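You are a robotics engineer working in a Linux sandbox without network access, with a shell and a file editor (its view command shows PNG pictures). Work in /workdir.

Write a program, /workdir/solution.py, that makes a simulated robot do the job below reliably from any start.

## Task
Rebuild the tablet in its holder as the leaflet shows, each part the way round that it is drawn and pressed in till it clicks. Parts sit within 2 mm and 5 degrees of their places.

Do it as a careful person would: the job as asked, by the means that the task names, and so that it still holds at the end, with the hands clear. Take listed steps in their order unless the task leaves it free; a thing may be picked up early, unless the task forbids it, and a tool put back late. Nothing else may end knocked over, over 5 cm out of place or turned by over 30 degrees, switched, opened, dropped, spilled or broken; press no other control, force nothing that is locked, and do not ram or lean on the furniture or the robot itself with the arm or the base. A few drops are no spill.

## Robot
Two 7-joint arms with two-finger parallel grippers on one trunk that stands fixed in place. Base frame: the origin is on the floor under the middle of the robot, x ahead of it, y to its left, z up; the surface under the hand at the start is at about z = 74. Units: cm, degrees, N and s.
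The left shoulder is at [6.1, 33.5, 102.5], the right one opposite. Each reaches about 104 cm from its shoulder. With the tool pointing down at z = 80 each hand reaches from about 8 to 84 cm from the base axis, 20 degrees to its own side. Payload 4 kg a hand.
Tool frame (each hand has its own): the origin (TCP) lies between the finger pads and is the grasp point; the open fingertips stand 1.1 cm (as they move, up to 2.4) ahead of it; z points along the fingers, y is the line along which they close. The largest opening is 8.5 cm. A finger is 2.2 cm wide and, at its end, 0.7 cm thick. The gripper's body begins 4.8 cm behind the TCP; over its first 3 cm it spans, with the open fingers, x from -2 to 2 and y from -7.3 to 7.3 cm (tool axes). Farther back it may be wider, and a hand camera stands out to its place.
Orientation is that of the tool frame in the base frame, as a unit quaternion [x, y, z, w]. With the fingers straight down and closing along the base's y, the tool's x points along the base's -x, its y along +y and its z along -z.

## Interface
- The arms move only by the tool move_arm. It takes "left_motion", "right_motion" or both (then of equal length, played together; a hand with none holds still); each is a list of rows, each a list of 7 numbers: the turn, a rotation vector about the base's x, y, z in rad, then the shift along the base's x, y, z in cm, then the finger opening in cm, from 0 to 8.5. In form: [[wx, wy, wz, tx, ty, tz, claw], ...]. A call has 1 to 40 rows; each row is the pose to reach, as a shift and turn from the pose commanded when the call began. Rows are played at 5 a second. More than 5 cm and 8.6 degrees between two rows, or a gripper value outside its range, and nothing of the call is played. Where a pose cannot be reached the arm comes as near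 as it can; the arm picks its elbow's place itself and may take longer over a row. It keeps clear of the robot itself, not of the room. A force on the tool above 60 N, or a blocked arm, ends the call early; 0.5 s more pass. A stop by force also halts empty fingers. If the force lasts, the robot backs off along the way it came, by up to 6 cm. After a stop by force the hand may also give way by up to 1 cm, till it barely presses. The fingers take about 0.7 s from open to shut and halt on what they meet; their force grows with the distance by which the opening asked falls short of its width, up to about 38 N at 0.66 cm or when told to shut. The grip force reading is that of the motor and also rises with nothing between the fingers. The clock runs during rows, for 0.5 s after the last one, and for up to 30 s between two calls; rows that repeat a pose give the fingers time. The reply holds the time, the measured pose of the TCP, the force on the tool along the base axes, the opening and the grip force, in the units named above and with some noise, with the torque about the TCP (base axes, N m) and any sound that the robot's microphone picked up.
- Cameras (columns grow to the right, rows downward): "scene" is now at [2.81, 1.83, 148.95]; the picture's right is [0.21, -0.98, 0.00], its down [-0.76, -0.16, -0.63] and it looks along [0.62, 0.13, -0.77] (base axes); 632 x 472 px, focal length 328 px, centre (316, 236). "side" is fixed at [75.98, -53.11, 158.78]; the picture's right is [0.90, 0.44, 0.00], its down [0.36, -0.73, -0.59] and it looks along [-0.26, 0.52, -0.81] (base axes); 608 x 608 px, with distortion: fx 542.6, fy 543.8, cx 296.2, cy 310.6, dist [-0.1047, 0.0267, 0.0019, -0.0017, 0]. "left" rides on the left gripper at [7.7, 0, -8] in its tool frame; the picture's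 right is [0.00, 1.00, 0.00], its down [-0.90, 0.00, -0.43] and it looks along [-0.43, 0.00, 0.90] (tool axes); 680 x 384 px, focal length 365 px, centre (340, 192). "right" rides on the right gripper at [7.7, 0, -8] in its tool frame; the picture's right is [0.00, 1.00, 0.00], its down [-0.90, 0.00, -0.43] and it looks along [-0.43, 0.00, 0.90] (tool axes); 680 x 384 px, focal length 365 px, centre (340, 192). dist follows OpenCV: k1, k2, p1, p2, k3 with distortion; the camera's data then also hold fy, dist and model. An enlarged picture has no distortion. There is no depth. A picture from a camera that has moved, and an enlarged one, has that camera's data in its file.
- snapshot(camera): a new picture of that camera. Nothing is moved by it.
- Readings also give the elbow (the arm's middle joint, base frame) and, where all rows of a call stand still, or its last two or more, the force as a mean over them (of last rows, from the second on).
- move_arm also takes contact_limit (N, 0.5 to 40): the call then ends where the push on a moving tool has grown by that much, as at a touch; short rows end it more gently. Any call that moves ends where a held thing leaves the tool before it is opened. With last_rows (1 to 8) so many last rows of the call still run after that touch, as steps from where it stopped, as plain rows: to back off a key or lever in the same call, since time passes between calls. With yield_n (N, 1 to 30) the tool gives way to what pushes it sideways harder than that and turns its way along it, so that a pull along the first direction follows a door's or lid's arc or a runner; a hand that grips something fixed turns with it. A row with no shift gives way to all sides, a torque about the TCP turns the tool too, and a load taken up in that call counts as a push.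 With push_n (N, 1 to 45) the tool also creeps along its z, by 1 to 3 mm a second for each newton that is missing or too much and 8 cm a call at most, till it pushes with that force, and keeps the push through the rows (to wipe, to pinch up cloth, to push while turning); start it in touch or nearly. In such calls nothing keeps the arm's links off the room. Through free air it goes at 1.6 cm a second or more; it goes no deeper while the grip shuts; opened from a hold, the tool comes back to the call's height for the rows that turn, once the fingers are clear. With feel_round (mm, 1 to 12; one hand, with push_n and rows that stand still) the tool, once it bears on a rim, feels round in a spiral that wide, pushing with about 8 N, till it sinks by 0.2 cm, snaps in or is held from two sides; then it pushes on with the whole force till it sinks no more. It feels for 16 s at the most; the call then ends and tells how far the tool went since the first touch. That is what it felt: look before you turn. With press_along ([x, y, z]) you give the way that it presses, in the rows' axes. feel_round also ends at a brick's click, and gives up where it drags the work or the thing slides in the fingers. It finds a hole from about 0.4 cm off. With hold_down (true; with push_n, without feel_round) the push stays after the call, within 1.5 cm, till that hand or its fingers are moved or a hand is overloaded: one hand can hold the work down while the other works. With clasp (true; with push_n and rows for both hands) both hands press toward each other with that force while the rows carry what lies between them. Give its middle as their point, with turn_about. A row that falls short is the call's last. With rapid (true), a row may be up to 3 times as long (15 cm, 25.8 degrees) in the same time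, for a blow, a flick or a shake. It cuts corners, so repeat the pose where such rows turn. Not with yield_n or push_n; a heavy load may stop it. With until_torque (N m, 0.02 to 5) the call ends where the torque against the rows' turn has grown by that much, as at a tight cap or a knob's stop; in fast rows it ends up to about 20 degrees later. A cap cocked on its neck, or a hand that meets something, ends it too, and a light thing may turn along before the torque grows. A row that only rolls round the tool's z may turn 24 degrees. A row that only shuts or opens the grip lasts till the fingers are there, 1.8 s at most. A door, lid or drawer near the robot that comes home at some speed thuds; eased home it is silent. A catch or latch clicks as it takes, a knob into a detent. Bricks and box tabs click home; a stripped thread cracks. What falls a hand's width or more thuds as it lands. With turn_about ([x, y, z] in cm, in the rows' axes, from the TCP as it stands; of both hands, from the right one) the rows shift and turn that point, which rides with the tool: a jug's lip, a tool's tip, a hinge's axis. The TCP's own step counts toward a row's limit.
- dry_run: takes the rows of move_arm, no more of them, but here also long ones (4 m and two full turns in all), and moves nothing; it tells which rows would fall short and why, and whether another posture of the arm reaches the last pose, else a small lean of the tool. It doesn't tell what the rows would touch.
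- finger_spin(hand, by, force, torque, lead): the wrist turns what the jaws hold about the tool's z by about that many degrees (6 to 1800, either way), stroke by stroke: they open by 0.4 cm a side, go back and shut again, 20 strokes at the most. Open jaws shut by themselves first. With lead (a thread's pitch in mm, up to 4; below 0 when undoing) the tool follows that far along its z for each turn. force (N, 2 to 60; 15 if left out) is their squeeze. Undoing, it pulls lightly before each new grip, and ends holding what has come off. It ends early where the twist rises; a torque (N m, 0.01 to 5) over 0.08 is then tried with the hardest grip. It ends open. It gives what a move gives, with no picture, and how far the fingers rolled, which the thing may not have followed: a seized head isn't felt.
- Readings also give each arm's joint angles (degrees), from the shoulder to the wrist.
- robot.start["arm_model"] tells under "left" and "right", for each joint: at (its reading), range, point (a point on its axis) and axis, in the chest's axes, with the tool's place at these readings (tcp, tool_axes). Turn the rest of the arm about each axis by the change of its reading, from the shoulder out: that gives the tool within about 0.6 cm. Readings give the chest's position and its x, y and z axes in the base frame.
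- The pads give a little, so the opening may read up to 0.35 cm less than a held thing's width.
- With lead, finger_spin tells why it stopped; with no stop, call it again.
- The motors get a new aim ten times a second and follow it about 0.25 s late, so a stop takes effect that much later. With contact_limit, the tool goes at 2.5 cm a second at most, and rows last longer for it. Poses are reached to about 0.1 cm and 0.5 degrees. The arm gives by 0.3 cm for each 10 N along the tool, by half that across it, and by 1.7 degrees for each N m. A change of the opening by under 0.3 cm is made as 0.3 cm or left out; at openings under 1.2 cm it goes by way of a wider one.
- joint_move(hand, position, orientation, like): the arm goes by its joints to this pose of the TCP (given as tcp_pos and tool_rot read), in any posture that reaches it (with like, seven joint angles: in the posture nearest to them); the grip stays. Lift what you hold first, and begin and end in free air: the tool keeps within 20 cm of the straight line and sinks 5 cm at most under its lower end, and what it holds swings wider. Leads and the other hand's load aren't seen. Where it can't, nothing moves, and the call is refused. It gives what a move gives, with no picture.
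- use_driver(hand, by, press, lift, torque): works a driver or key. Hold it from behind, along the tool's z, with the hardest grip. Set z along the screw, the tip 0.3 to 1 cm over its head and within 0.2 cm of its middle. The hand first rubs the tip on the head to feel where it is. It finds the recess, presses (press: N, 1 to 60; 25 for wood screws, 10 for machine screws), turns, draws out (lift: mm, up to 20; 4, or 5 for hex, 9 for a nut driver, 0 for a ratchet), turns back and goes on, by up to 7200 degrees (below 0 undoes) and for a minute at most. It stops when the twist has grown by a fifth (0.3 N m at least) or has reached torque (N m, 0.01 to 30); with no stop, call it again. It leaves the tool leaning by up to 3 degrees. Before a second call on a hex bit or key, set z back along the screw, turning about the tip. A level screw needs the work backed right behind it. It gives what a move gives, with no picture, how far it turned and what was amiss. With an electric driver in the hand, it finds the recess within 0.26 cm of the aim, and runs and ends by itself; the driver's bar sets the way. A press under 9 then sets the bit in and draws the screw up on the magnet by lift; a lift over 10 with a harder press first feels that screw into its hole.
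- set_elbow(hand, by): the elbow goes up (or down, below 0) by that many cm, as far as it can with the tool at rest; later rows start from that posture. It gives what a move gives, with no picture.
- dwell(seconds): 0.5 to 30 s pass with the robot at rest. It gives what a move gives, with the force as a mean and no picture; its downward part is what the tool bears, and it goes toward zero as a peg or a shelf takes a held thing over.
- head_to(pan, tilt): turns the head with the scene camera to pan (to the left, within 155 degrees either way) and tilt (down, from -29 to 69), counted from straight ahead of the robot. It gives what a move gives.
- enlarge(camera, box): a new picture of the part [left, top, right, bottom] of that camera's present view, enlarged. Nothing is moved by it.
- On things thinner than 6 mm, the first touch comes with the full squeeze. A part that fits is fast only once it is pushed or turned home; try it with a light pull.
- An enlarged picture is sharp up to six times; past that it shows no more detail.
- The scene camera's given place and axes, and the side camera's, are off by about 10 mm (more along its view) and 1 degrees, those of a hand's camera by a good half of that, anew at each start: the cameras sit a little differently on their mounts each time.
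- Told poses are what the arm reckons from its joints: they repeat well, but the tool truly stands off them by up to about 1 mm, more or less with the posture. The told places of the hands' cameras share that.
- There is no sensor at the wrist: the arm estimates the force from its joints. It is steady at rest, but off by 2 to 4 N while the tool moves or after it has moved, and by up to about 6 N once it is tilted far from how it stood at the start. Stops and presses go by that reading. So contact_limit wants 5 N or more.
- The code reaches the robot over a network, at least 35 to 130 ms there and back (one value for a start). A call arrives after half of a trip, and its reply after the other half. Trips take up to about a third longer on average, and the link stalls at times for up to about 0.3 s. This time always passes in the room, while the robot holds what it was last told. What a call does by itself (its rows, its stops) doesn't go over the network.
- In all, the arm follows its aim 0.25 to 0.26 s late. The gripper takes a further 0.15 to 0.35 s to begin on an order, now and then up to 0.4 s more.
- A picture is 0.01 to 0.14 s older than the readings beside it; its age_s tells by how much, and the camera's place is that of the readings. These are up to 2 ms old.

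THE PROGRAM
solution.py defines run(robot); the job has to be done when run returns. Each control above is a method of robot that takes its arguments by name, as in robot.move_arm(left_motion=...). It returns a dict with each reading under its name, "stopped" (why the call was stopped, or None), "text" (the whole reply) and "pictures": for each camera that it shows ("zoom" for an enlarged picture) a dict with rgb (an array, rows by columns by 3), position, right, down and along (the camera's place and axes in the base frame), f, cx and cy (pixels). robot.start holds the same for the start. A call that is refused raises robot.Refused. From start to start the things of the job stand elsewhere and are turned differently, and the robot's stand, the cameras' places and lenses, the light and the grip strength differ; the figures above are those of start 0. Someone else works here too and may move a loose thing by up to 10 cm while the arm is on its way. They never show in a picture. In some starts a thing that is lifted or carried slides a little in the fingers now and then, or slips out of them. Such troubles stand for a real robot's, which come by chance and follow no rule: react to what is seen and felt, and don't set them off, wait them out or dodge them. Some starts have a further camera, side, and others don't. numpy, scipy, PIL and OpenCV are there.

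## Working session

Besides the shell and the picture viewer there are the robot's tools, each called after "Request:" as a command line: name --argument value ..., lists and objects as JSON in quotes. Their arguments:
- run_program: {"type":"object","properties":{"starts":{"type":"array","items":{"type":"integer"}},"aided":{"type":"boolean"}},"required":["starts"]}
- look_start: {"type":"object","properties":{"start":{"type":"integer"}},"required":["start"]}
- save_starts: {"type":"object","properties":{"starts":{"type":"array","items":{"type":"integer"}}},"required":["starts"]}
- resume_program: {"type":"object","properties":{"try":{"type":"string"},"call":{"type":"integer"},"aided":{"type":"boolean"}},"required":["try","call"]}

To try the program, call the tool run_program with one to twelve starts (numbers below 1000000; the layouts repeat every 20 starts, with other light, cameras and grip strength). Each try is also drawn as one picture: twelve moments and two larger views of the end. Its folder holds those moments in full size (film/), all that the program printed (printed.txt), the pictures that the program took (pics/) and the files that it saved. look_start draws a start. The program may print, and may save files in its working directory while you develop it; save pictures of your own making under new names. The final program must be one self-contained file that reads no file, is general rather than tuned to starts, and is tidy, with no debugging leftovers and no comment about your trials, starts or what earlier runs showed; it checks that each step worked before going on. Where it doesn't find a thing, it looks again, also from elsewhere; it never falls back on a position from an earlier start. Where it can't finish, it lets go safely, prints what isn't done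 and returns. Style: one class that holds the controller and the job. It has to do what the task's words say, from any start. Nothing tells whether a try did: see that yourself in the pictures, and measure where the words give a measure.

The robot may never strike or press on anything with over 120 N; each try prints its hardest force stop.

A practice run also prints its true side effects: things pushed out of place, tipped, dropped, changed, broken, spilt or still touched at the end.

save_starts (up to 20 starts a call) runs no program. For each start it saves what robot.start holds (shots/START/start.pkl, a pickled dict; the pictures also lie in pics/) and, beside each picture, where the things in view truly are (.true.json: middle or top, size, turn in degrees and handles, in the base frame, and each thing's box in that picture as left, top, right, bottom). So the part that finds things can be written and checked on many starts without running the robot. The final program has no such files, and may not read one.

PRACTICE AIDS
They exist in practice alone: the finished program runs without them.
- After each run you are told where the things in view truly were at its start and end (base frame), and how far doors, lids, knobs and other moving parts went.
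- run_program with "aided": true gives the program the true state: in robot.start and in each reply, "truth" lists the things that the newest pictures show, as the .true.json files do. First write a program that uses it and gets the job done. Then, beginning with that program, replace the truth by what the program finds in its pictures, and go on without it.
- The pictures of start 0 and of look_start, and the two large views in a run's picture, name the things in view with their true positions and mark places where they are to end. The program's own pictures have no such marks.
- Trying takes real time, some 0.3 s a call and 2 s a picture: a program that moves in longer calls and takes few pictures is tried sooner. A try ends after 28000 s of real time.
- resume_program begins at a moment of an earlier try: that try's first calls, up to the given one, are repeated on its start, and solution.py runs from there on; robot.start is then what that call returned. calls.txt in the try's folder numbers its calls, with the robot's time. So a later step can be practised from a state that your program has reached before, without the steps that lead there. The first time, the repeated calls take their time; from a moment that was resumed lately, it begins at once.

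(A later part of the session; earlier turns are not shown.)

```bash
cd /workdir && sed -n 420,760p src/c_job.py
```

```text
        spots = [(patch.doubt, patch.place, max(0.9, patch.radius - thing.half.max())) for patch in patches[:3]]
        spots.append((20, np.r_[work.last_seen[:2], self.ground(work.last_seen)], 3.0))
        for _, place, radius in sorted(spots, key=lambda spot: spot[0]):
            found = self.recognise(thing, place, radius + 0.4 * norm(thing.half), view)
            if found is not None:
                work.last_seen = found[1][:3, 3]
                return found
        self.survey(work.last_seen, [thing])
        for patch in patches[:1]:
            if self.missing(thing) and patch.share > 0.15 and not patch.vacated and self.count_try(patch.place) < 5:
                self.drag(shift(*patch.place), np.full(2, thing.half.min()), work.tries)
                raise Setback("it lies so that it cannot be made out")
        return thing, self.find(thing)

    def ground(self, place):
        """About the height at which a part would lie at a place."""
        return (0.2 if self.in_tablet(place) else TABLE + 0.4) + self.holder[2, 3]

    def recognise(self, thing, place, radius, overview):
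        """Looks round a place for a part that may lie any way up. Gives how it lies and its pose, or None."""
        hand, views, found = self.nearer_hand(place), [], [(1.15, None)]
        over = self.above(hand, place, 26, lean=12)
        for stand in (over, self.beside(hand, over)):
            self.travel(hand, stand, claw=8.5)
            views.append(self.look(hand, thing, shift(*place), radius + 0.5 * norm(thing.half)))
        heights = hand.floor + np.arange(TABLE - 0.15, 2 if thing is COVER or self.in_tablet(place, 2) else 0, 0.4)
        for lie, score, guess in candidates(views[0], thing, place, radius):
            pose, match = locate(views, lie, guess, heights)
            face = carry_points(pose, floor_grid(lie.half, 8) + [0, 0, lie.height])
            middle, new = face.mean((0, 1)), sample(overview.changed, project(overview, face)).mean() > 0.3
            by_stand = norm((middle - self.work.before.start)[:2])
            marks = markings(views, thing, pose) if lie is thing else 0
            if lie is thing:
                shows = score > 0.4 and marks > 0.45
            else:
                clear_back = lie.height == thing.height and new and score > 0.6 and match > 1
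                empty_stand = abs(middle[2] - hand.floor - PEDESTAL) < 0.3 and (by_stand < 0.8 or not new)
                shows = (clear_back or stands_out(views[0], lie, pose)) and not empty_stand
            ground = hand.floor + (0 if self.in_tablet(middle, -0.4) else MAT if by_stand < 2.2 else TABLE)
            possible = (shows and match > 0.68 and ground - 0.4 < pose[2, 3] + lie.foot < heights[-1] + 0.25
                        and (new or not self.occupied(middle)) and not self.shows_other(views[0], middle))
            LOGREC(thing, lie, score, match, new, possible, pose)
            if possible:
                merit = score + match + 0.4 * marks - 0.1 * (tilt_of(guess) > 1)
                found.append((merit, (lie, self.as_drawn(lie, pose))))
        return max(found, key=lambda entry: entry[0])[1]

    def sight(self, hand, thing, pose, margin=1.0, depth=0.0):
        """Looks at a part that should lie near a pose, within `depth` of its height. Gives picture, pose and match."""
        view = self.look(hand, thing, pose, margin)
        spread = [1, 1, 0.15, 0.7, 0.4, 3] if thing is COVER else [1, 1, depth, 0, 0, 10]
        fits = [fit_upright(view, thing, pose, 0.8 * margin, spread)]
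        if fits[0][1] < thing.likeness:
            radius = margin + 1 + 0.3 * thing.half.max()
            view = self.look(hand, thing, pose, radius + 0.5)
            for _, guess in search([view], thing.shapes, pose[:3, 3], radius, thing.span)[:3]:
                turned = (yaw_of(guess) - yaw_of(pose) + thing.span / 2) % thing.span - thing.span / 2
                guess = levelled(shift(*guess[:3, 3]) @ turn(z=yaw_of(pose) + turned))
                fits.append(fit_upright(view, thing, guess, 0.4, spread))
                if abs(turned) < 50:
                    break
        seen, match = best_of(fits)
        if match < 0.75 * thing.likeness:
            raise Setback("it does not lie where it should")
        if abs(yaw_of(inverse(pose) @ seen)) > 55 or turned_round(view, thing, seen, match):
            raise Setback("it lies the wrong way round")
        return view, seen, match

    def measure(self, hand, thing, pose, over):
        """A lying part's exact pose, from two pictures; the hand ends `over` it."""
        views, rays = [], []
        for stand in (self.beside(hand, over), over):
            self.travel(hand, stand)
            view, pose, _ = self.sight(hand, thing, pose, depth=0.3)
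            views.append(view)
            rays.append((pose[:3, 3] - view.pose[:3, 3], view.pose[:3, 3]))
        (first, start), (second, end) = rays
        pose[:3, 3] = end + np.linalg.lstsq(np.c_[second, -first], start - end, rcond=None)[0][0] * second
        pose, match = fit(views, thing.edges, pose, 0.15, [0.3, 0.3, 0.3, 0, 0, 2])
        if match < 0.6 or not TABLE - 0.3 < pose[2, 3] + thing.foot - hand.floor < 2:
            raise Setback("it does not lie flat where it was seen")
        for height in hand.floor + np.array([PEDESTAL, MAT, TABLE]):
            if abs(pose[2, 3] - height) < 0.15:
                pose = at_height(views[-1], pose, (pose[2, 3] + height) / 2)
        return pose

    def free_spot(self, hand):
        """A bare spot of the table before the tablet that both hands reach."""
        spots = [self.poses[TABLET.name] @ shift(u, v, TABLE) for u in (-4, 0, 4) for v in (-12, -16)]
        view, costs = self.view_from_above(hand, spots[2][:3, 3], 28), []
        for spot in spots:
            colours = sample(softened(view, spot[:3, 3], 0.2), project(view, carry_points(spot, floor_grid((3, 3), 3))))
            far = max(self.stretch(each, shift(z=HOVER + 2.5) @ spot @ DOWN) for each in self.hands)
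            costs.append(abs(colours - np.median(colours, axis=(0, 1))).max() + 10 * max(0, abs(far - 66) - 4))
        return spots[np.argmin(costs)]

    # ------------------------------------------------------------ handling parts

    def plan(self, thing, pose, goal, steepest, axes, aside=np.eye(4)):
        """The hand and grip that take a part from its pose to the goal with the least lean, or None."""
        plans = []
        low = thing.low if abs(pose[2, 3] - self.holder[2, 3] - PEDESTAL) < 0.4 else min(-0.06, thing.low + 0.2)
        for hand, axis, flip, lean, roll in itertools.product(
                self.hands, axes, (0, 180), range(-steepest, steepest + 1, 2), (0, -3, 3, -6, 6)):
            grip, width = grip_on(thing, axis, flip, lean, low - 0.003 * abs(lean), roll)
            ends = [shift(z=HOVER) @ end @ aside @ grip for end in (pose, goal)]
            stretch = max(self.stretch(hand, end) for end in ends)
            if stretch <= FULL_REACH and all(self.reaches(hand, end, FULL_REACH) for end in ends):
                wrists = [self.posture(hand, end)[1] for end in ends]
                cost = (max(lean, -2 * lean) + 8 * abs(roll) + 2 * hand.parked + 8 * max(0, stretch - EASY_REACH)
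                        + 0.02 * abs(wrists[0] - wrists[1]) + 0.01 * abs(wrists[0] - 180)
                        + 0.03 * max(0, 30 - min(wrists), max(wrists) - 270))
                plans.append(Record(cost=cost, hand=hand, grip=aside @ grip, width=width))
        return min(plans, key=lambda plan: plan.cost, default=None)

    def approach(self, pose, plan):
        """Takes the open hand to where it will come at a part from."""
        if plan is None:
            raise Setback("it is out of reach")
        over = shift(z=HOVER) @ pose @ plan.grip
        if over[2, 2] > -0.7:
            over = shift(z=2.5) @ pose @ plan.grip @ shift(z=-HOVER)
        self.travel(plan.hand, over, claw=min(8.5, plan.width + 0.8))
        return over

    def grasp(self, thing, pose, plan, slack):
        """Feels down beside a part whose size is known to within `slack`, grips it and lifts it, and it alone."""
        hand, target = plan.hand, pose @ plan.grip
        self.feel(hand, target, 9)
        short, opening = self.tool(hand)[2, 3] - target[2, 3], hand.claw
        if short > thing.height + slack - 0.37:
            raise Setback("there is no room for the fingers")
        for height in max(0, short - 0.15), short + 0.27:  # the second is clear of the pockets' rims
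            self.move(hand, shift(z=height) @ target, claw=plan.width - slack - 0.05, rest=3)
            if not self.holds(hand) or abs(self.width(hand) - plan.width) > slack:
                break
            before = self.look(hand)
            hand.held = inverse(before.tool) @ pose
            self.move(hand, shift(z=short + 0.9) @ target, pace=0.45)
            if not comes_along(before, self.look(hand), thing, pose):
                return
            self.move(hand, shift(z=height) @ target, pace=0.3)
            self.move(hand, hand.aim, claw=opening, rest=3)
            hand.held = None
        raise Setback("the grip missed it")

    def pick(self, thing, pose, plan):
        """Measures a lying part, grips it, lifts it and notes how it sits in the fingers."""
        over, hand = self.approach(pose, plan), plan.hand
        pose = self.measure(hand, thing, pose, over)
        lifted = shift(z=max(1.2, hand.floor + CARRY - pose[2, 3])) @ pose @ plan.grip
        self.move(hand, lifted, rest=0)
        self.grasp(thing, pose, plan, 0.25)
        hand.held = hand.held @ turn(z=-yaw_of(plan.grip @ hand.held))
        if not self.look_at_held(hand, thing):
            raise Setback("the grip missed it")
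        self.move(hand, lifted, pace=0.7, rest=0)

    def look_at_held(self, hand, thing):
        """Checks that a part is still held, and notes how. Gives whether it could be seen."""
        if not self.holds(hand):
            raise Setback("it slipped out of the fingers")
        view = self.look(hand, thing, self.tool(hand) @ hand.held)
        pose, match = best_of(fit_upright(view, thing, view.tool @ hand.held, reach, [0.2, 0.2, 0, 0, 0, 0.1])
                              for reach in (0.4, 1.0))
        if match > 0.5:
            hand.held = inverse(view.tool) @ pose
        return match > 0.5

    def set_down(self, hand, thing, goal, base=None):
        """Carries a held part over the goal, lowers it and lets go. With a base the goal is a place in that."""
        place = goal if base is None else self.poses[base.name] @ goal
        height = max(hand.floor, place[2, 3]) + CARRY
        self.move(hand, *[levelled(end, height) @ inverse(hand.held) for end in (hand.aim @ hand.held, place)],
                  pace=3.0, rest=2)
        self.look_at_held(hand, thing)
        ground = place[2, 3] + 0.03
        if base is not None:
            place = self.refresh(hand, base, thing, self.tool(hand) @ hand.held) @ goal
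            ground = self.poses[base.name][2, 3] + thing.clear
        target = place @ inverse(hand.held)
        target = shift(z=max(0, ground - lowest(target, self.width(hand)))) @ target
        self.move(hand, shift(z=0.5) @ target, pace=0.5, contact_limit=10)
        self.move(hand, target, pace=0.15)
        self.release(hand)
        return place

    def release(self, hand, opening=0.3):
        """Opens the fingers a little and lifts them."""
        if hand.held is not None:
            self.work.last_seen, hand.held = (hand.aim @ hand.held)[:3, 3], None
        with suppress(Setback):
            self.move(hand, hand.aim, claw=min(8.5, self.width(hand) + opening), rest=3)
        self.lift(hand)

    def bring(self, thing, pose, base, seat):
        """Lays a part in its place, by way of the table if no one grip suits both ends. Gives the hand."""
        goal, axes = shift(z=DETENT) @ seat, thing.across
        place = self.poses[base.name] @ goal
        plan = self.plan(thing, pose, place, 16, axes)
        if cost_of(plan) > (99 if thing is BOARD else 20):
            spot = self.free_spot(self.nearer_hand(pose[:3, 3]))
            relays = [(self.plan(thing, pose, rest, 30, axes), self.plan(thing, rest, place, 30, axes), rest)
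                      for rest in (spot @ turn(z=yaw) for yaw in (0, 70, -70))]
            first, second, rest = min(relays, key=lambda relay: cost_of(*relay[:2]))
            if cost_of(first, second) + 10 < cost_of(plan):
                self.pick(thing, pose, first)
                pose, plan = self.set_down(first.hand, thing, rest), second
        self.pick(thing, pose, plan)
        self.set_down(plan.hand, thing, goal, base)
        return plan.hand

    # ------------------------------------------------------------ parts that have gone astray

    def count_try(self, place):
        """How often the part has been found at this place before."""
        work = self.work
        work.tries = work.tries + 1 if norm((place - work.astray)[:2]) < 0.8 else 0
        work.astray = place
        return work.tries

    def drag(self, top, half, choice):
        """Moves a part towards open ground: drawn by its top or swept along, the best way or one that is next best."""
        tablet, place = self.poses[TABLET.name], top[:3, 3]
        u, v, _ = carry_points(inverse(tablet), place)
        homeward = tablet[:2, :2] @ ((3.1 * np.sign(u) - u, -1.5 - v) if self.in_tablet(place) else (-u, -14 - v))
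        lure = 0.04 * homeward / norm(homeward) + 0.5 * top[:2, 2]

        def cost(way):
            stations = [shift(*far * way) @ levelled(top) for far in (1.3, 2.6)]
            return np.mean([clutter(self.work.before.view, station, half + 0.5) for station in stations]) - lure @ way

        way = sorted((turn(z=angle)[:2, 0] for angle in range(0, 360, 45)), key=cost)[2 * choice % 7]
        hand, spot = self.nearer_hand(place), shift(*place) @ turn(z=yaw_of(tablet))
        flat = tilt_of(self.pressing_pose(hand, spot) @ DOWN) < 1  # flat fingertips may overhang the part
        ahead, sink = 0.7 if flat else min(0.6, 0.7 * half.min()), 0
        if choice % 2 and not self.in_tablet(place) and half.max() < 3:
            ahead, sink = -half.max() - 1.3, 0.3
        self.draw(hand, shift(*ahead * way, -sink) @ spot, shift(*(2.6 - min(0, ahead)) * way), 0, 0.5)

    def grips_by_room(self, lie, lying):
        """The ways to grip a part, as axis and shift from its middle; those with most room for the fingers first."""
        (block, pose), grips = block_round(lie, lying), []
        for (axis, across), side in itertools.product(zip("uv", np.eye(2)), (0, -1, 1)):
            along = across[::-1]
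            aside = shift(*side * along * max(0.75, 0.6 * block.half @ along))
            fingers = [pose @ aside @ shift(*way * across * (block.half + 0.65)) for way in (-1, 1)]
            cost = max(clutter(self.work.before.view, finger, 0.55 * across + 1.1 * along) for finger in fingers)
            cost += max(0, abs(across @ pose[:2, :2].T @ lying[:2, 2]) - 0.35)  # what it leans on is in the way
            if block.half @ across < 3.9:
                grips.append((cost + 0.03 * abs(side) + 0.03 * (axis not in lie.across), axis, aside))
        return [grip[1:] for grip in sorted(grips, key=lambda grip: grip[0])]

    def clear_away(self, block, pose, axis, aside, rests):
        """Takes whatever fills a block to one of some poses on open ground. Gives that pose."""
        plan, rest = min(((self.plan(block, pose, rest, 30, axis, aside), rest) for rest in rests),
                         key=lambda entry: cost_of(entry[0]))
        over, hand = self.approach(pose, plan), plan.hand
        self.grasp(block, pose, plan, 0.55)
        self.move(hand, shift(z=-2) @ over, pace=0.5)
        return self.set_down(hand, block, rest)

    def turning_spot(self, spot, across):
        """The hand that can lean far over at a spot, its heading there, and how a part has to lie for it."""
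        hand = max(self.hands, key=lambda each: norm(spot[:3, 3] - each.shoulder))
        for angle in (25, 15, 5, -5):
            heading = shift(*spot[:3, 3]) @ turn(z=-angle * hand.side)
            if self.stretch(hand, heading @ turn(z=180) @ tips_at(CAMERA_OVER, 2, 0)) > 38:
                break
        return hand, heading, heading @ turn(z=-90 * (across == "u"))

    def turn_over(self, hand, thing, lie, pose, heading):
        """Grips a part that stands on an edge or lies face down, leans the hand far over and lets it topple."""
        across = lie.across[0]
        first, last = (0, CAMERA_OVER) if lie.height > thing.height else (CAMERA_OVER, CAMERA_UNDER)
        grip, width = grip_on(lie, across, 180, first, -0.08)
        to_end = max(0, lie.half["vu".index(across)] - 0.9) * grip[:2, 2]
        self.pick(lie, pose, Record(hand=hand, grip=shift(*-to_end) @ grip, width=width))
        target = heading @ turn(z=180 * (last > 0)) @ tips_at(last, self.width(hand), 0)
        foot = carry_points(target @ hand.held, corners_of(lie, 0))[:, 2].min()
        target = shift(z=0.1 + max(0, heading[2, 3] - foot)) @ target
        height = max(hand.floor + 5, target[2, 3] + 3)
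        self.move(hand, *[shift(z=height - end[2, 3]) @ end for end in (hand.aim, target)], pace=3.0)
        self.feel(hand, target)
        self.release(hand, 1.2)

    def fetch(self, thing, lie, pose, base, seat):
        """Lays a part that has gone astray in its place; tries another way each time. Gives the hand."""
        rounds, tries = divmod(self.count_try(pose[:3, 3]), 3)
        block, upright = block_round(lie, pose)
        grips = self.grips_by_room(lie, pose)
        if tries == 2 or not grips:
            self.drag(pose @ shift(z=lie.height), block.half, rounds)
            raise Setback("it had to be drawn clear")
        axis, aside = grips[(2 * rounds + tries) % len(grips)]
        if lie is not thing:
            hand, heading, rest = self.turning_spot(self.free_spot(self.nearer_hand(pose[:3, 3])), lie.across[0])
            self.clear_away(block, upright, axis, aside, [rest, rest @ turn(z=180)])
            self.turn_over(hand, thing, lie, rest, heading)
            self.work.tries = -1
            raise Setback("it had to be turned over")
        self.work.stuck = False
        if tilt_of(pose) > 6 or aside[:2, 3].any() or axis not in thing.across:
            if thing is BOARD:  # it is too thin to be taken up again from the table
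                place = self.poses[base.name] @ seat
                self.clear_away(block, upright, axis, aside, [place @ shift(z=0.4), place @ shift(0, -5, 0.3)])
                raise Setback("it had to be laid on the tablet")
            spot = self.free_spot(self.nearer_hand(pose[:3, 3]))
            pose = self.clear_away(block, upright, axis, aside, [spot @ turn(z=yaw) for yaw in (0, 70, -70)])
        return self.bring(thing, levelled(pose), base, seat)

    # ------------------------------------------------------------ pressing

    def pressing_pose(self, hand, spot, claw=0.0):
        """The pose in which a hand's fingertips touch a spot; spread ones stand side by side along u."""
        wrist = self.posture(hand, hand.aim)[1]
        poses = [(max(lean, -2 * lean) + 0.02 * abs(self.posture(hand, pose)[1] - wrist), pose)
                 for lean in range(-12, 41, 2) for spin in ((90, 270) if claw > 1 else (0, 90, 180, 270))
                 for pose in [spot @ turn(z=spin) @ tips_at(lean, claw, CORNER if lean == 0 else 0)]
                 if self.reaches(hand, shift(z=HOVER) @ pose)]
        if not poses:
            raise Setback("a place is out of reach")
        return min(poses, key=lambda entry: entry[0])[1]

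    @staticmethod
    def dive(hand, depth):
        """The shift that presses straight down: the arm's give would else push outward."""
        inward = hand.shoulder[:2] - hand.aim[:2, 3]
        return shift(*0.2 * depth * inward / norm(inward), -depth)

    def draw(self, hand, spot, way, claw, depth):
        """Sets the fingertips on what lies at a spot, presses as far as `depth` and draws that along."""
        touch = self.pressing_pose(hand, spot, claw)
        self.travel(hand, shift(z=HOVER) @ touch, claw=claw)
        if not self.feel(hand, self.dive(hand, 0.35) @ touch, 8):
            depth += 0.25
        if depth > 0.35:
            self.move(hand, self.dive(hand, depth - 0.35) @ hand.aim, pace=0.3)
        with suppress(Setback):
            self.move(hand, way @ hand.aim, pace=0.12 + 0.05 * norm(to_vector(inverse(touch) @ way @ touch)[:3]),
                      rest=2, contact_limit=14)
```

```bash
cd /workdir && sed -n 760,1005p src/c_job.py; cat src/a_models.py
```

```text
                      rest=2, contact_limit=14)
        self.lift(hand)

    def hover(self, hand, thing, pose, aside):
        """Takes a hand over a part or `aside` of it, and so far back that its fingers do not hide the part."""
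        claw = thing.spread * (thing is COVER)
        touch = self.pressing_pose(hand, levelled(pose) @ shift(z=thing.height), claw)
        over = shift(z=HOVER + 2 * (thing is COVER)) @ touch
        corners = carry_points(inverse(over) @ pose, corners_of(thing, 0.3))
        hidden = np.max(1.2 - 0.61 * (corners[:, 2] - 2.5) - corners[:, 0]) * (claw == 0)
        self.travel(hand, self.leaned(hand, over @ shift(-np.clip(hidden, 0, 3), aside), pose[:3, 3]), claw=claw)

    def misfit(self, hand, thing, base, seat, pose, aside=0):
        """Looks at a part near a pose. Gives where it and its place are, how it is off, and if it is face up."""
        self.hover(hand, thing, pose, aside)
        place = (self.poses[base.name] if thing is COVER else self.refresh(hand, base, thing, pose)) @ seat
        view, pose, match = self.sight(hand, thing, levelled(pose, place[2, 3]), 2.0 if thing is COVER else 0.7)
        error = to_vector(inverse(place) @ pose)
        return Record(pose=pose, place=place, way=-error[:2], off=norm(error[:2]),
                      turned=abs(error[5]) * (thing.span > 1), face_up=match + markings([view], thing, pose) > 1.25)

    def square(self, hand, thing, base, seat, pose, sure):
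        """Draws a part that lies at or beside its place into that place, harder while it sticks. Gives the place."""
        depth, last = 0.35, np.inf
        for attempt in range(6):
            seen = self.misfit(hand, thing, base, seat, pose)
            if not (sure or seen.face_up or self.misfit(hand, thing, base, seat, pose, 3).face_up):  # past any glare
                raise Setback("it does not seem to lie face up")
            slack = 0.12 + 0.025 * attempt
            if seen.off < slack and seen.turned < min(2.5 + 0.3 * attempt, np.degrees(slack / norm(thing.half))):
                return seen.place
            depth, last = min(1.2, depth + 0.4 * (seen.off > max(slack, 0.7 * last))), seen.off
            u, v = thing.presses[0]
            if thing is COVER and depth > 0.35:  # this eases its leading edge, which may have sunk behind the wall
                v = -4.9 * np.sign(seen.way[1])
            pose, lying = seen.place, levelled(seen.pose)
            goal = levelled(pose, lying[2, 3]) if thing.span > 1 else shift(*(pose - lying)[:2, 3]) @ lying
            self.draw(hand, lying @ shift(u, v, thing.height), goal @ inverse(lying), thing.spread, depth)
        if thing is COVER and seen.off < 0.4:  # the tablet may have shifted under it
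            return seen.place
        self.work.stuck = True
        raise Setback("it does not go into its place")

    def press(self, hand, spot):
        """Presses on a spot with shut fingertips, harder and harder and giving way to the sides, till a click."""
        touch = self.pressing_pose(hand, spot)
        self.travel(hand, shift(z=HOVER) @ touch, claw=0)
        self.move(hand, shift(z=0.4) @ touch, pace=2, rest=2)
        rest, clicks, aim, load = self.force(hand), self.clicks, touch, np.zeros(3)
        with suppress(Setback):
            while self.clicks == clicks and load[2] < 46 and aim[2, 3] > touch[2, 3] - 3.5:
                give = load[:2] - np.clip(load[:2], -2, 2)
                aim = shift(*give / 40) @ self.dive(hand, 0.4) @ aim
                stir = [shift(x, y) @ aim for x, y in ((0.2, 0), (0, 0.2), (-0.2, 0), (0, -0.2)) if load[2] > 24]
                self.move(hand, aim, *stir, aim, pace=0.3, rest=0)
                load = self.force(hand) - rest
            self.move(hand, touch, pace=0.5, rest=0)
        self.lift(hand)

    def press_home(self, hand, thing, base, place):
        """Presses a part in; if one has popped out meanwhile, also those near it."""
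        spots = [place @ shift(u + aside, v + aside, thing.height)
                 for (u, v), aside in zip(thing.presses * 3, (0, 0.15, -0.15))]
        others = [self.poses[into.name] @ seat @ shift(*other.presses[0], other.height)
                  for other, into, seat in self.done if (base is COVER) == (COVER in (other, into))]
        others.sort(key=lambda spot: norm(spot[:3, 3] - place[:3, 3]))
        for spot in spots + others[:4] * (self.work.popped and thing is not COVER):
            if self.clicks <= len(self.done):
                self.press(hand, spot)
        if self.clicks <= len(self.done):
            if not self.work.doubted:
                raise Setback("it does not click in")
            self.clicks += 1  # the click before was its own after all

    def confirm(self, hand, thing, base, seat):
        """Checks that a part has clicked and lies in its place, from either side if need be. Gives its pose."""
        for aside in (0, 3, -3):
            with suppress(Setback):
                seen = self.misfit(hand, thing, base, seat, self.poses[base.name] @ seat, aside)
                if seen.off < (0.45 if thing is COVER else 0.25) and seen.turned < 5 and self.clicks > len(self.done):
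                    return seen.pose
        self.work.doubted = self.clicks > len(self.done)
        self.clicks -= self.work.doubted
        raise Setback("it does not sit right in its place")

    # ------------------------------------------------------------ the back cover

    @staticmethod
    def hinged(cover, tilt):
        """A pose of the cover with its near edge raised about its far edge."""
        return cover @ shift(*FAR_EDGE) @ turn(x=-tilt) @ shift(*-FAR_EDGE)

    @staticmethod
    def under_edge(grip, pitch, width, back=0.0):
        """A grip on the cover's near edge, opened about its lower pad, drawn back and pitched about that edge."""
        return (shift(*NEAR_EDGE) @ turn(x=-pitch) @ shift(*-NEAR_EDGE) @ grip
                @ shift(0, (width - THICKNESS) / 2, tip(THICKNESS) - tip(width) - back))

    def pinch_cover(self, hand, cover):
        """Slides a finger under the cover's near edge, shuts the grip and raises that edge."""
        grip = shift(*NEAR_EDGE) @ SIDEWAYS @ shift(0, THICKNESS / 2, 1.9 - tip(THICKNESS))
        ready = shift(z=-0.15) @ cover @ self.under_edge(grip, 34, 3.0)
        before = cover @ shift(y=-3.2) @ inverse(cover) @ ready
        self.travel(hand, before, claw=3.0)
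        self.move(hand, ready, pace=0.8)
        self.play(hand, [(cover @ self.under_edge(grip, 34, width), width) for width in (2.8, 2.5, 2.2, 2.0, 2.0)])
        rows = []
        for share in np.linspace(0, 1, 13)[1:]:
            pitch = 34 * (1 - share)
            width = (THICKNESS + 1.9 * np.sin(np.radians(pitch))) / np.cos(np.radians(pitch))
            claw = width - 0.4 if width > 1.6 else 0
            rows.append((self.hinged(cover, 16 * share) @ self.under_edge(grip, pitch, width), claw))
        self.play(hand, rows + rows[-1:] * 2)
        if abs(self.width(hand) - THICKNESS) > 0.25:
            raise Setback("the grip missed it")
        hand.held = inverse(grip)

    def carry_cover(self, hand, cover, seat):
        """Draws the cover back from the leaflet's side and takes it over the tablet."""
        height = cover[2, 3] + 1.5
        back = levelled(shift(y=cover[1, 3] - seat[1, 3]) @ seat @ shift(y=-1), height)
        raised = levelled(cover, height)
        stations = [raised, shift(*back[:2, 3] - cover[:2, 3] + [3, 0]) @ raised, back]
        stations += [shift(y=share * (seat[1, 3] - back[1, 3])) @ back for share in (0.25, 0.5, 0.75, 1)]
        tools = [next(tool for tilt in range(16, 80, 4) for tool in [self.hinged(station, tilt) @ inverse(hand.held)]
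                      if self.stretch(hand, tool) > 34 or tilt > 70) for station in stations]
        self.move(hand, *tools, pace=2.0, rest=0)
        self.move(hand, shift(z=0.8) @ self.hinged(seat, 13) @ inverse(hand.held), pace=1.0, rest=2)

    def lay_cover(self, hand, seat):
        """Sets the held cover's far edge on the tablet and lets its near edge slide off the finger."""
        other, expected = self.hands[0], self.tool(hand) @ hand.held
        self.view_from_above(other, expected[:3, 3], 30)
        view = self.look(other, COVER, expected, 2.0)
        pose, match = best_of(fit([view], COVER.edges, expected @ shift(y=slid), 1.0, [1, 1, 0.3, 3, 3, 3])
                              for slid in (0, 1.2))
        if match > 0.4:
            hand.held = inverse(self.tool(hand)) @ pose
        grip = inverse(hand.held)
        depth = carry_points(grip, (0, 0, tip(THICKNESS)))[1] - NEAR_EDGE[1]
        self.move(hand, shift(z=0.05) @ self.hinged(seat, 13) @ grip, pace=0.2)
        hand.held, self.work.last_seen = None, seat[:3, 3]
        rows = [(self.hinged(seat, 13) @ self.under_edge(grip, 0, width), width) for width in (1.3, 1.9, 2.5, 3, 3)]
        for share in np.linspace(0, 1, 9)[1:]:
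            rows.append((self.hinged(seat, 13 - 3.5 * share) @ self.under_edge(grip, 32 * share, 3), 3))
        for share in np.linspace(0, 1, 13)[1:]:
            drawn_back = self.under_edge(grip, 32 + 8 * share, 3, share * depth)
            rows.append((self.hinged(seat, 9.5 - 6 * share) @ drawn_back, 3))
        self.play(hand, rows)
        self.move(hand, seat @ shift(y=-1.5, z=0.2) @ inverse(seat) @ hand.aim, pace=0.3, rest=0)
        self.move(hand, shift(-2, 0, 8) @ hand.aim)

    def bring_cover(self, cover, seat):
        """Lays the cover on the tablet. Gives the hand that is nearer to it."""
        hand = self.hands[1]
        over = self.leaned(hand, cover @ shift(0, -3, 14) @ turn(z=270) @ DOWN, cover[:3, 3])
        cover = self.measure(hand, COVER, cover, over)
        if cover[2, 3] < hand.floor + STAND - 0.6:
            raise Setback("it lies too low for a finger to get under it")
        self.pinch_cover(hand, cover)
        self.carry_cover(hand, cover, seat)
        self.lay_cover(hand, seat @ shift(y=0.15))  # too far is easier to put right than too near
        return self.nearer_hand(seat[:3, 3])

    # ------------------------------------------------------------ the job

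    def lay_in(self, thing, base, seat):
        """Gets a part to its place from wherever it is. Gives the hand at work, and its pose if it lay there."""
        place, fresh = self.poses[base.name] @ seat, self.work.before is None
        if fresh:
            lie, pose = thing, self.find(thing)
            self.overview(pose[:3, 3], place[:3, 3])
        else:
            lie, pose = self.trace(thing)
        error = to_vector(inverse(place) @ pose)
        far, angle = (8, 60) if thing is BOARD else (0.6 * thing.half.min(), 20)
        near = norm(error[:2]) < far and abs(error[5]) * (thing.span > 1) < angle and self.in_tablet(pose[:3, 3])
        if lie is thing and near and (thing is COVER or not self.work.stuck):
            return self.nearer_hand(place[:3, 3]), levelled(pose, place[2, 3])
        if self.work.doubted and norm(error[:2]) < 0.3:  # pulling at it would lift the tablet
            raise Impasse("it has clicked in askew")
        if thing is COVER:
            return self.bring_cover(pose, place), None
        return self.bring(thing, pose, base, seat) if fresh else self.fetch(thing, lie, pose, base, seat), None

    def fit_part(self, thing, base, seat):
        """One attempt at a step, from whatever state the last one left."""
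        hand = self.nearer_hand(carry_points(self.poses[base.name], seat[:3, 3]))
        if self.clicks <= len(self.done):
            hand, found = self.lay_in(thing, base, seat)
            pose = self.poses[base.name] @ seat if found is None else found
            place = self.square(hand, thing, base, shift(z=DETENT) @ seat, pose, found is not None)
            self.press_home(hand, thing, base, place)
        self.poses[thing.name] = self.confirm(hand, thing, base, seat)

    def recover(self):
        """Puts down what is held and lifts the hands."""
        for hand in self.hands:
            if hand.held is not None and self.holds(hand):
                with suppress(Setback):
                    drop = hand.floor + TABLE - lowest(hand.aim, self.width(hand))
                    self.move(hand, shift(z=drop) @ hand.aim, pace=0.3, contact_limit=6)
            if not hand.parked:
                self.release(hand)

    def prepare(self):
        for hand in self.hands:
            self.park(hand)
        self.find_tablet()
        for hand in self.hands:
            self.calibrate(hand)
        self.survey_table()

    def persist(self, name, task, *arguments):
        """Tries a task a few times. Gives whether it worked."""
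        self.work = self.new_work()
        for _ in range(ATTEMPTS):
            try:
                task(*arguments)
                return True
            except Exception as trouble:  # whatever it was, the hands must let go safely
                LOGRTROUBLE(trouble)
                print(f"{name}: {trouble}")
                self.recover()
                if isinstance(trouble, Impasse):
                    break
        return False

    def do_step(self, step):
        return self.persist(step[0].name, self.fit_part, *step)

    def run(self):
        if self.persist(TABLET.name, self.prepare):
            for step in STEPS:
                if not self.do_step(step):
                    break
                self.done.append(step)
        for hand in self.hands:
            with suppress(self.robot.Refused):
                self.park(hand)
        left = [step[0].name for step in STEPS[len(self.done):]]
        print("Not fitted: " + ", ".join(left) if left else "The tablet is rebuilt.")


def run(robot):
    Rebuild(robot).run()
"""Rebuilds a tablet in its holder with two arms that are guided by their hand cameras.

Lengths are in cm, angles in degrees and poses are 4x4 matrices. A thing's own frame has
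u to the right and v up as the leaflet draws it, and its origin under its middle.
"""
import itertools
from contextlib import suppress
from types import SimpleNamespace as Record

import cv2
import numpy as np
from scipy.optimize import least_squares
from scipy.spatial.transform import Rotation


# ---------------------------------------------------------------- poses

def shift(x=0.0, y=0.0, z=0.0):
    pose = np.eye(4)
    pose[:3, 3] = x, y, z
    return pose


def turn(x=0.0, y=0.0, z=0.0):
    pose = np.eye(4)
    pose[:3, :3] = Rotation.from_rotvec([x, y, z], degrees=True).as_matrix()
    return pose


def from_vector(vector):
    return shift(*vector[:3]) @ turn(*vector[3:])


def to_vector(pose):
    return np.r_[pose[:3, 3], Rotation.from_matrix(pose[:3, :3]).as_rotvec(degrees=True)]


def carry_points(pose, points):
    return np.asarray(points, float) @ pose[:3, :3].T + pose[:3, 3]


def yaw_of(pose):
    return np.degrees(np.arctan2(pose[1, 0], pose[0, 0]))


def tilt_of(pose):
    return np.degrees(np.arccos(np.clip(pose[2, 2], -1, 1)))


def levelled(pose, height=None):
    return shift(*pose[:2, 3], pose[2, 3] if height is None else height) @ turn(z=yaw_of(pose))


inverse, norm = np.linalg.inv, np.linalg.norm


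# ---------------------------------------------------------------- what the things look like

SILVER, GREY, DARK, BLACK = (195, 197, 200), (130, 131, 136), (65, 65, 68), (25, 25, 28)
GOLD, ORANGE, RED, CREAM = (215, 175, 75), (205, 125, 45), (195, 55, 50), (225, 220, 205)
BLUE, NAVY, GREEN, TEAL = (55, 88, 170), (40, 48, 85), (50, 122, 75), (65, 135, 115)


def box(u, v, width, depth, top, colour, corner=0.0, foot=None):
    """A rounded rectangle at the height `top`; with `foot` it has sides that reach down to there."""
    return Record(middle=np.array([u, v]), half=np.array([width, depth]) / 2, top=top,
                  colour=colour, corner=corner, foot=foot)


def disc(u, v, radius, top, colour, foot=None):
    return box(u, v, 2 * radius, 2 * radius, top, colour, radius, foot)


def shield_shapes(width):
    holes = [disc(u * (width / 2 - 0.4), v, 0.06, 0.4, DARK) for u in (-1, 1) for v in (-0.6, 0.6)]
    return [box(0, 0, width, 2.0, 0.4, SILVER, 0.08, 0)] + holes


def camera_shapes(width, body, top, colour):
    return [box(0, 0, width, width, body, colour, 0.1, 0), disc(0, 0, 0.42 * width, top, DARK),
            disc(0, 0, 0.26 * width, top, NAVY), disc(0, 0, 0.105 * width, top, BLACK)]
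```

```bash
cd /workdir && python3 dev/build.py final && awk 'length>120' solution.py | wc -l && grep -n -i "LOGR\|pickle\|open(\|debug\|truth" solution.py; wc -l solution.py; cp solution.py backups/solution_v10.py; cat src/b_vision.py
```

```text
0
1534 solution.py


# ---------------------------------------------------------------- pictures

def outline(shape, spacing):
    """Points along a shape's edge and their outward normals."""
    points, normals = [], []
    inner = shape.half - shape.corner
    for quarter, sign in enumerate(np.array([(1, 1), (-1, 1), (-1, -1), (1, -1)])):
        axis = quarter % 2
        count = int(round(2 * inner[1 - axis] / spacing))
        normal = np.eye(2)[axis] * sign
        for k in range(count):
            along = inner[1 - axis] * ((2 * k + 1) / count - 1)
            points.append(normal * shape.half + np.eye(2)[1 - axis] * along)
            normals.append(normal)
        count = int(np.ceil(1.5 * shape.corner / spacing))
        for k in range(count):
            angle = np.pi / 2 * (quarter + (k + 0.5) / count)
            normals.append(np.array([np.cos(angle), np.sin(angle)]))
            points.append(inner * sign + shape.corner * normals[-1])
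    return shape.middle + np.reshape(points, (-1, 2)), np.reshape(normals, (-1, 2))


def outside(shape, points):
    """How far points lie outside a shape."""
    beyond = abs(points - shape.middle) - shape.half + shape.corner
    return norm(np.maximum(beyond, 0), axis=-1) + np.minimum(beyond.max(-1), 0) - shape.corner


def edges_of(shapes):
    """Rows of point, normal, whether the edge is a side's foot, and the step in colour across it."""
    rows = []
    for index, shape in enumerate(shapes):
        under = [other for other in shapes[:index] if outside(other, shape.middle) < 0]
        step = np.log(np.add(under[-1].colour, 25) / np.add(shape.colour, 25)) if under else np.zeros(3)
        points, normals = outline(shape, 0.04 + 0.08 * np.sqrt(shape.half.sum()))
        bevel = 0.0 if shape.foot is None else 0.022
        rows += [[*(p - bevel * n), shape.top, *n, 0, 0, *step] for p, n in zip(points, normals)]
        if bevel:
            rows += [[*p, shape.foot + bevel, *n, 0, 1, *step] for p, n in zip(points, normals)]
    return np.array(rows)


def inner_edges(thing):
    return thing.edges[len(edges_of(thing.shapes[:1])):]


def project(view, points):
    local = (np.asarray(points, float) - view.pose[:3, 3]) @ view.pose[:3, :3]
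    return view.centre + view.f * local[..., :2] / np.maximum(local[..., 2:], 0.1)


def corners_of(thing, margin):
    return [(*(thing.half + margin) * (u, v), z) for u in (-1, 1) for v in (-1, 1) for z in (thing.foot, thing.height)]


def hide(view, pose, points):
    """Marks the part of a picture that a body covers."""
    cv2.fillConvexPoly(view.clear, cv2.convexHull(project(view, carry_points(pose, points)).astype(np.int32)), 0)


def sample(image, pixels):
    pixels = (np.clip(pixels, -9, 9999) - 0.5).astype(np.float32)
    return cv2.remap(image, pixels[..., 0], pixels[..., 1], cv2.INTER_LINEAR)


def softened(view, place, size):
    """The picture, blurred by about `size` cm as seen at a place."""
    return cv2.GaussianBlur(view.rgb, (0, 0), max(0.5, size * view.f / norm(place - view.pose[:3, 3])))


def without_dots(view, place, size):
    """A view without the dark dots that are under `size` cm across as seen at a place."""
    across = int(size * view.f / norm(place - view.pose[:3, 3])) | 1
    spot = cv2.getStructuringElement(cv2.MORPH_ELLIPSE, (across, across))
    return Record(**{**vars(view), "rgb": cv2.morphologyEx(view.rgb, cv2.MORPH_CLOSE, spot)})


def edge_profiles(views, edges, pose, reach):
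    """For each edge point in sight: the contrast along a line across it, and how the pose moves it."""
    contrasts, slopes = [np.zeros((0, 41))], [np.zeros((0, 6))]
    for view in views:
        rays = edges[:, :3] - carry_points(inverse(pose), view.pose[:3, 3])
        facing = -np.sum(rays * edges[:, 3:6], 1) / norm(rays, axis=1)
        clear = sample(view.clear, project(view, carry_points(pose, edges[:, :3]))[None])[0] > 0.99
        keep = clear & ((edges[:, 6] == 0) | (facing > 0.2))
        if not keep.any():
            continue
        points, normals, rays = edges[keep, :3], edges[keep, 3:6], rays[keep]
        lines = points[:, None] + normals[:, None] * (np.arange(-21, 22) * reach / 20)[:, None]
        blur = max(0.02, reach / 18)
        colours = sample(softened(view, pose[:3, 3], blur), project(view, carry_points(pose, lines)))
        steps = (colours[:, 2:] - colours[:, :-2]) / (colours.mean(axis=1, keepdims=True) + 25)
        contrast = norm(steps, axis=2) * max(blur, 0.8 * norm(rays, axis=1).mean() / view.f) / (reach / 10)
        wanted = edges[keep, None, 7:]
        alike = (np.sum(steps * wanted, 2) + 1e-9) / (norm(steps, axis=2) * norm(wanted, axis=2) + 1e-9)
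        contrast *= np.clip(1.3 * alike, 0.15, 1)
        seen = normals - np.outer(np.sum(normals * rays, 1) / rays[:, 2], [0, 0, 1])
        contrasts.append(contrast)
        slopes.append(np.c_[seen, np.radians(np.cross(points, seen))])
    return np.vstack(contrasts), np.vstack(slopes)


def guesses(views, edges, pose, reach, angle):
    """The few shifts and turns of a pose, in its own plane, that put its edges on the most contrast."""
    contrast, slopes = edge_profiles(views, edges, pose, reach)
    if len(contrast) < 12:
        return []
    angle = min(angle, 0.7 * reach / max(abs(slopes[:, 5]).max(), 1e-3))
    shifts = np.linspace(-0.8, 0.8, 25) * reach
    grid = np.array(list(itertools.product(shifts, shifts, np.linspace(-angle, angle, 13))))
    index = np.rint(grid @ slopes[:, [0, 1, 5]].T * 20 / reach).astype(int) + 21
    strength = np.pad(contrast / (contrast + 0.06), ((0, 0), (1, 1)), mode="mean")
    votes, best = strength[np.arange(len(strength)), np.clip(index, 0, 42)].sum(1), []
    enough = 0.8 * votes.max()
    while len(best) < 4 and votes.max() >= enough > 0:
        u, v, yaw = grid[votes.argmax()]
        best.append(pose @ shift(u, v) @ turn(z=yaw))
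        votes[np.hypot(grid[:, 0] - u, grid[:, 1] - v) < max(0.1, 0.2 * reach)] = 0
    return best


def refine(views, edges, pose, reach, expected, spread):
    """Pulls a pose onto the nearest edges. Gives it with the share of edge points that then match."""
    spread = np.maximum(spread, 1e-4)
    for span in [reach / 3 ** k for k in range(1, 4) if reach / 3 ** k > 0.15] + [0.12, 0.1]:
        contrast, slopes = edge_profiles(views, edges, pose, span)
        if len(contrast) < 12:
            return pose, 0.0
        offsets, rows, step = np.linspace(-span, span, 41), np.arange(len(contrast)), np.zeros(6)
        peaks = contrast[:, 1:-1] * (contrast[:, 1:-1] >= contrast[:, :-2]) * (contrast[:, 1:-1] > contrast[:, 2:])
        moved = to_vector(inverse(expected) @ pose)
        for width in np.array([0.4, 0.35, 0.3, 0.3, 0.3]) * span:
            near = np.exp(-0.5 * ((offsets[1:-1] - (slopes @ step)[:, None]) / (1.2 * width)) ** 2)
            best = (peaks * near).argmax(1) + 1
            before, peak, after = (contrast[rows, best + k] for k in (-1, 0, 1))
            between = np.clip((after - before) / (4 * peak - 2 * before - 2 * after + 1e-9), -1, 1)
            found = offsets[best] + between * span / 20
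            weight = peak / (peak + 0.06) / (1 + ((found - slopes @ step) / width) ** 2) / (0.5 * span) ** 2
            step = np.linalg.solve(slopes.T * weight @ slopes + np.diag(spread ** -2.0),
                                   slopes.T * weight @ found - moved / spread ** 2)
        pose = pose @ from_vector(step)
    return pose, np.mean((abs(found - slopes @ step) < 0.04) * np.minimum(peak / 0.05, 1))


def best_of(fits):
    return max(fits, key=lambda entry: entry[1])


def fit(views, edges, pose, reach, spread):
    """The pose within `reach` that lays a thing's edges on those in the pictures, and how well (0 to 1).

    `spread` says how uncertain each of the pose's six values is.
    """
    return best_of(refine(views, edges, guess, reach, pose, spread)
                   for guess in guesses(views, edges, pose, reach, 3 * spread[5]) + [pose])


def at_height(view, pose, height):
    """The pose slid along its line of sight to another height."""
    ray = pose[:3, 3] - view.pose[:3, 3]
    return shift(*ray * (height - pose[2, 3]) / ray[2]) @ pose


def locate(views, thing, guess, heights):
    """The pose and match of a thing, perhaps tilted, at any of some heights, from a guess in the first picture."""
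    first, edges, top = views[0], thing.edges, shift(z=thing.shapes[0].top)

    def at(pose, height):
        return at_height(first, pose @ top, height + top[2, 3]) @ inverse(top)

    def judged(pose, match):  # the pictures need not agree to a hair
        apart = [refine([view], edges, pose, 0.5, pose, [1, 1, 0, 0, 0, 0]) for view in views]
        alone = np.mean([own_match - norm((own - pose)[:3, 3]) for own, own_match in apart])
        return pose, max(match, alone) + 0.08 * (tilt_of(pose) < 1)

    spread = [1, 1, 0, 0, 0, 4] if tilt_of(guess) < 1 else [1, 1, 0, 10, 10, 5]
    guess = best_of(fit([first], edges, at(guess, height), 0.4, spread) for height in heights[1::3])[0]
    starts = [at(guess, height) for height in heights]
    pose, match = best_of(judged(*refine(views, edges, start, 0.9, start, [1, 1, 1, 0, 0, 4])) for start in starts)
    tilted = [pose @ top @ turn(u, v) @ inverse(top) for u in (-22, 0, 22) for v in (-22, 0, 22) if match < 0.95]
    return best_of([(pose, match)] + [judged(*fit(views, edges, start, 0.5, [1, 1, 1, 12, 12, 5])) for start in tilted])


def markings(views, thing, pose):
    """How well the markings on a part's face match at a pose (0 to 1)."""
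    return refine(views, inner_edges(thing), pose, 0.1, pose, np.zeros(6))[1]


def stands_out(view, thing, pose):
    """Whether a face of a thing's plain colour lies at a pose and differs from what is on all four sides of it."""
    def colour(middle, half):
        points = carry_points(pose @ shift(*middle, thing.height), floor_grid(half, 20))
        return np.log(sample(view.rgb, project(view, points)).mean((0, 1)) + 25)

    inside = colour((0, 0), 0.6 * thing.half)
    steps = [abs(colour(way * (thing.half + 0.12), 0.6 * thing.half * abs(way[::-1])) - inside).max()
             for way in np.array([(1, 0), (0, 1), (-1, 0), (0, -1)])]
    return min(steps) > 0.2 and np.ptp(inside - np.log(np.add(thing.shapes[0].colour, 25))) < 0.55


def clutter(view, pose, half):
    """The share of a level rectangle in which a picture shows edges, as of mats, stands and rims."""
    light = np.log(softened(view, pose[:3, 3], 0.08) + 25)
    edges = np.float32(cv2.morphologyEx(light, cv2.MORPH_GRADIENT, np.ones((3, 3))).max(2) > 0.1) * view.clear
    return sample(edges, project(view, carry_points(pose, floor_grid(half, 6)))).mean()


def features(image):
    """Edge directions regardless of sign, and colour regardless of brightness."""
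    light = np.log(cv2.GaussianBlur(image, (0, 0), 0.6) + 25)
    gx, gy = (cv2.Sobel(light, cv2.CV_32F, *order, scale=1 / 8) for order in ((1, 0), (0, 1)))
    square = np.sum(gx * gx + gy * gy, 2)
    direction = np.dstack([np.sum(gx * gx - gy * gy, 2), np.sum(2 * gx * gy, 2)]) / (square + 0.01)[..., None]
    colour = np.dstack([light[..., 0] - light[..., 1], light[..., 2] - light[..., :2].mean(2)])
    return cv2.GaussianBlur(direction, (0, 0), 0.8), colour


def comes_along(before, after, thing, pose):
    """Whether what lies round a part has risen with the hand from one picture to the next."""
    ground, rise = carry_points(pose, floor_grid(thing.half + 3.5, 8)), after.tool @ inverse(before.tool)
    hide(before, pose, corners_of(thing, 0.25))
    hide(after, rise @ pose, corners_of(thing, 0.25))
    edges, clear = [], True
    for view, points in (before, ground), (after, ground), (after, carry_points(rise, ground)):
        pixels = project(view, points)
        edges.append(features(sample(softened(view, pose[:3, 3], 0.06), pixels))[0])
        clear &= cv2.erode(sample(view.clear, pixels), np.ones((5, 5))) > 0.99
    unlike_stayed, unlike_rose = (np.sum((edges[0] - later)[clear] ** 2) for later in edges[1:])
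    LOGRISE(unlike_stayed, unlike_rose)
    return unlike_stayed > 1.1 * unlike_rose + 3


def floor_grid(half, scale):
    u, v = (np.arange(-round(h * scale), round(h * scale) + 1) / scale for h in half)
    return np.dstack([*np.meshgrid(u, v), np.zeros((len(v), len(u)))])


def drawing(shapes, scale):
    """A thing's picture from above, and the mask of its footprint."""
    grid = floor_grid(shapes[0].half + 4 / scale, scale)[..., :2]
    image, covers = np.full((*grid.shape[:2], 3), GREY, np.float32), []
    for shape in shapes:
        covers.append(outside(shape, grid) * scale)
        image += (np.clip(0.5 - covers[-1], 0, 1)[..., None] * (shape.colour - image)).astype(np.float32)
    return image, (covers[0] < 2).astype(np.float32), (covers[0] < -1).astype(np.float32)


def search(views, shapes, middle, radius, span=360, slope=np.eye(4)):
    """The likeliest poses of a thing on a plane within `radius` of `middle`, as (score, pose), best first."""
    size, top = norm(shapes[0].half), shapes[0].top
    scale = min(14.0, 26 / size ** 0.7)
    image, footprint, body = drawing(shapes, scale)
    direction, colour = features(image)
    direction, colour = direction * footprint[..., None], colour * body[..., None]
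    grid = floor_grid([radius + size] * 2, scale) + [0, 0, top]
    images = [softened(view, middle, 0.35 / scale) for view in views]

    def match(picture, pattern):
        return cv2.matchTemplate(picture, np.ascontiguousarray(pattern), cv2.TM_CCORR)

    found = []
    for yaw in np.arange(0, min(span, 90), 10 if size < 2.5 else 5):
        frame = shift(*middle) @ slope @ turn(z=yaw)
        above, clear = np.zeros(grid.shape, np.float32), np.zeros(grid.shape[:2], np.float32)
        for view, rgb in zip(views, images):
            pixels = project(view, carry_points(frame, grid))
            fresh = (sample(view.clear, pixels) > 0.99) & (clear == 0)
            above[fresh], clear[fresh] = sample(rgb, pixels)[fresh], 1
        seen_direction, seen_colour = features(above)
        seen_direction *= cv2.erode(clear, np.ones((7, 7)))[..., None]
        for quarter in range(max(1, span // 90)):
            lines, tint, wide, inner = (np.rot90(a, -quarter) for a in (direction, colour, footprint, body))
            energy = match(np.sum(seen_direction ** 2, 2), wide) + 0.1 * np.sum(lines ** 2)
            score = match(seen_direction, lines * (-1) ** quarter) / np.sqrt(energy * np.sum(lines ** 2))
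            unlike = match(np.sum(seen_colour ** 2, 2), inner) - 2 * match(seen_colour, tint) + np.sum(tint ** 2)
            score -= 0.8 * np.sqrt(np.maximum(unlike, 0) / inner.sum()) / (1 + norm(tint) / np.sqrt(inner.sum()))
            for _ in range(4):
                _, value, _, spot = cv2.minMaxLoc(score)
                place = (np.array(spot) - (np.array(score.shape[::-1]) - 1) / 2) / scale
                found.append((value, frame @ shift(*place) @ turn(z=90 * quarter)))
                cv2.circle(score, spot, int(shapes[0].half.min() * scale) + 1, -9, -1)
    best = []
    for value, pose in sorted(found, key=lambda entry: -entry[0]):
        if all(norm(pose[:3, 3] - other[:3, 3]) > shapes[0].half.min() for _, other in best):
            best.append((value, pose))
    return best[:6]


def changes(before, after, height):
    """The patches, on a level at that height, in which two pictures from about one place differ.

    Also marks them in the later picture.
    """
    rows, columns = after.clear.shape
    pixels = np.dstack(np.meshgrid(np.arange(2 * columns), np.arange(2 * rows))) / 2 + 0.25
    rays = np.dstack([(pixels - after.centre) / after.f, np.ones(pixels.shape[:2])]) @ after.pose[:3, :3].T
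    places = after.pose[:3, 3] + rays * (height - after.pose[2, 3]) / np.minimum(rays[..., 2:], -0.2)
    old, new = (np.log(sample(cv2.GaussianBlur(view.rgb, (0, 0), 1.2), project(view, places)) + 25)
                for view in (before, after))
    clear = sample(before.clear, project(before, places)) * sample(after.clear, pixels) > 0.99
    white = np.log(240 + 25)
    fair = clear & (np.maximum(old, new).max(2) < white)
    for channel in range(3):
        was, now = (np.float64(image[fair, channel][::7]) for image in (old, new))
        exposure = np.polyfit(was, now, 2, w=1 / (0.04 + abs(now - was - np.median(now - was))))
        ceiling = min(white, np.polyval(exposure, white))
        old[..., channel] = np.minimum(np.polyval(exposure, old[..., channel]), ceiling)
        new[..., channel] = np.minimum(new[..., channel], ceiling)
    cell = (after.pose[2, 3] - height) / after.f / 2
    flicker = 0.25 * cv2.morphologyEx(old, cv2.MORPH_GRADIENT, np.ones((9, 9))).max(2)  # of thin lines and edges
    excess = abs(new - old).max(2) - flicker
    changed = cv2.morphologyEx(np.uint8(clear & (excess > 0.06)), cv2.MORPH_OPEN, np.ones((5, 5)))
    after.changed = np.float32(cv2.dilate(changed, np.ones((3, 3))))[::2, ::2]
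    count, labels = cv2.connectedComponents(cv2.dilate(changed, np.ones((13, 13))))
    patches = [places[(labels == label) & (changed > 0)] for label in range(1, count)]
    return [Record(area=len(points) * cell ** 2, place=(points.min(0) + points.max(0)) / 2,
                   radius=np.ptp(points, axis=0).max() / 2) for points in patches]
```

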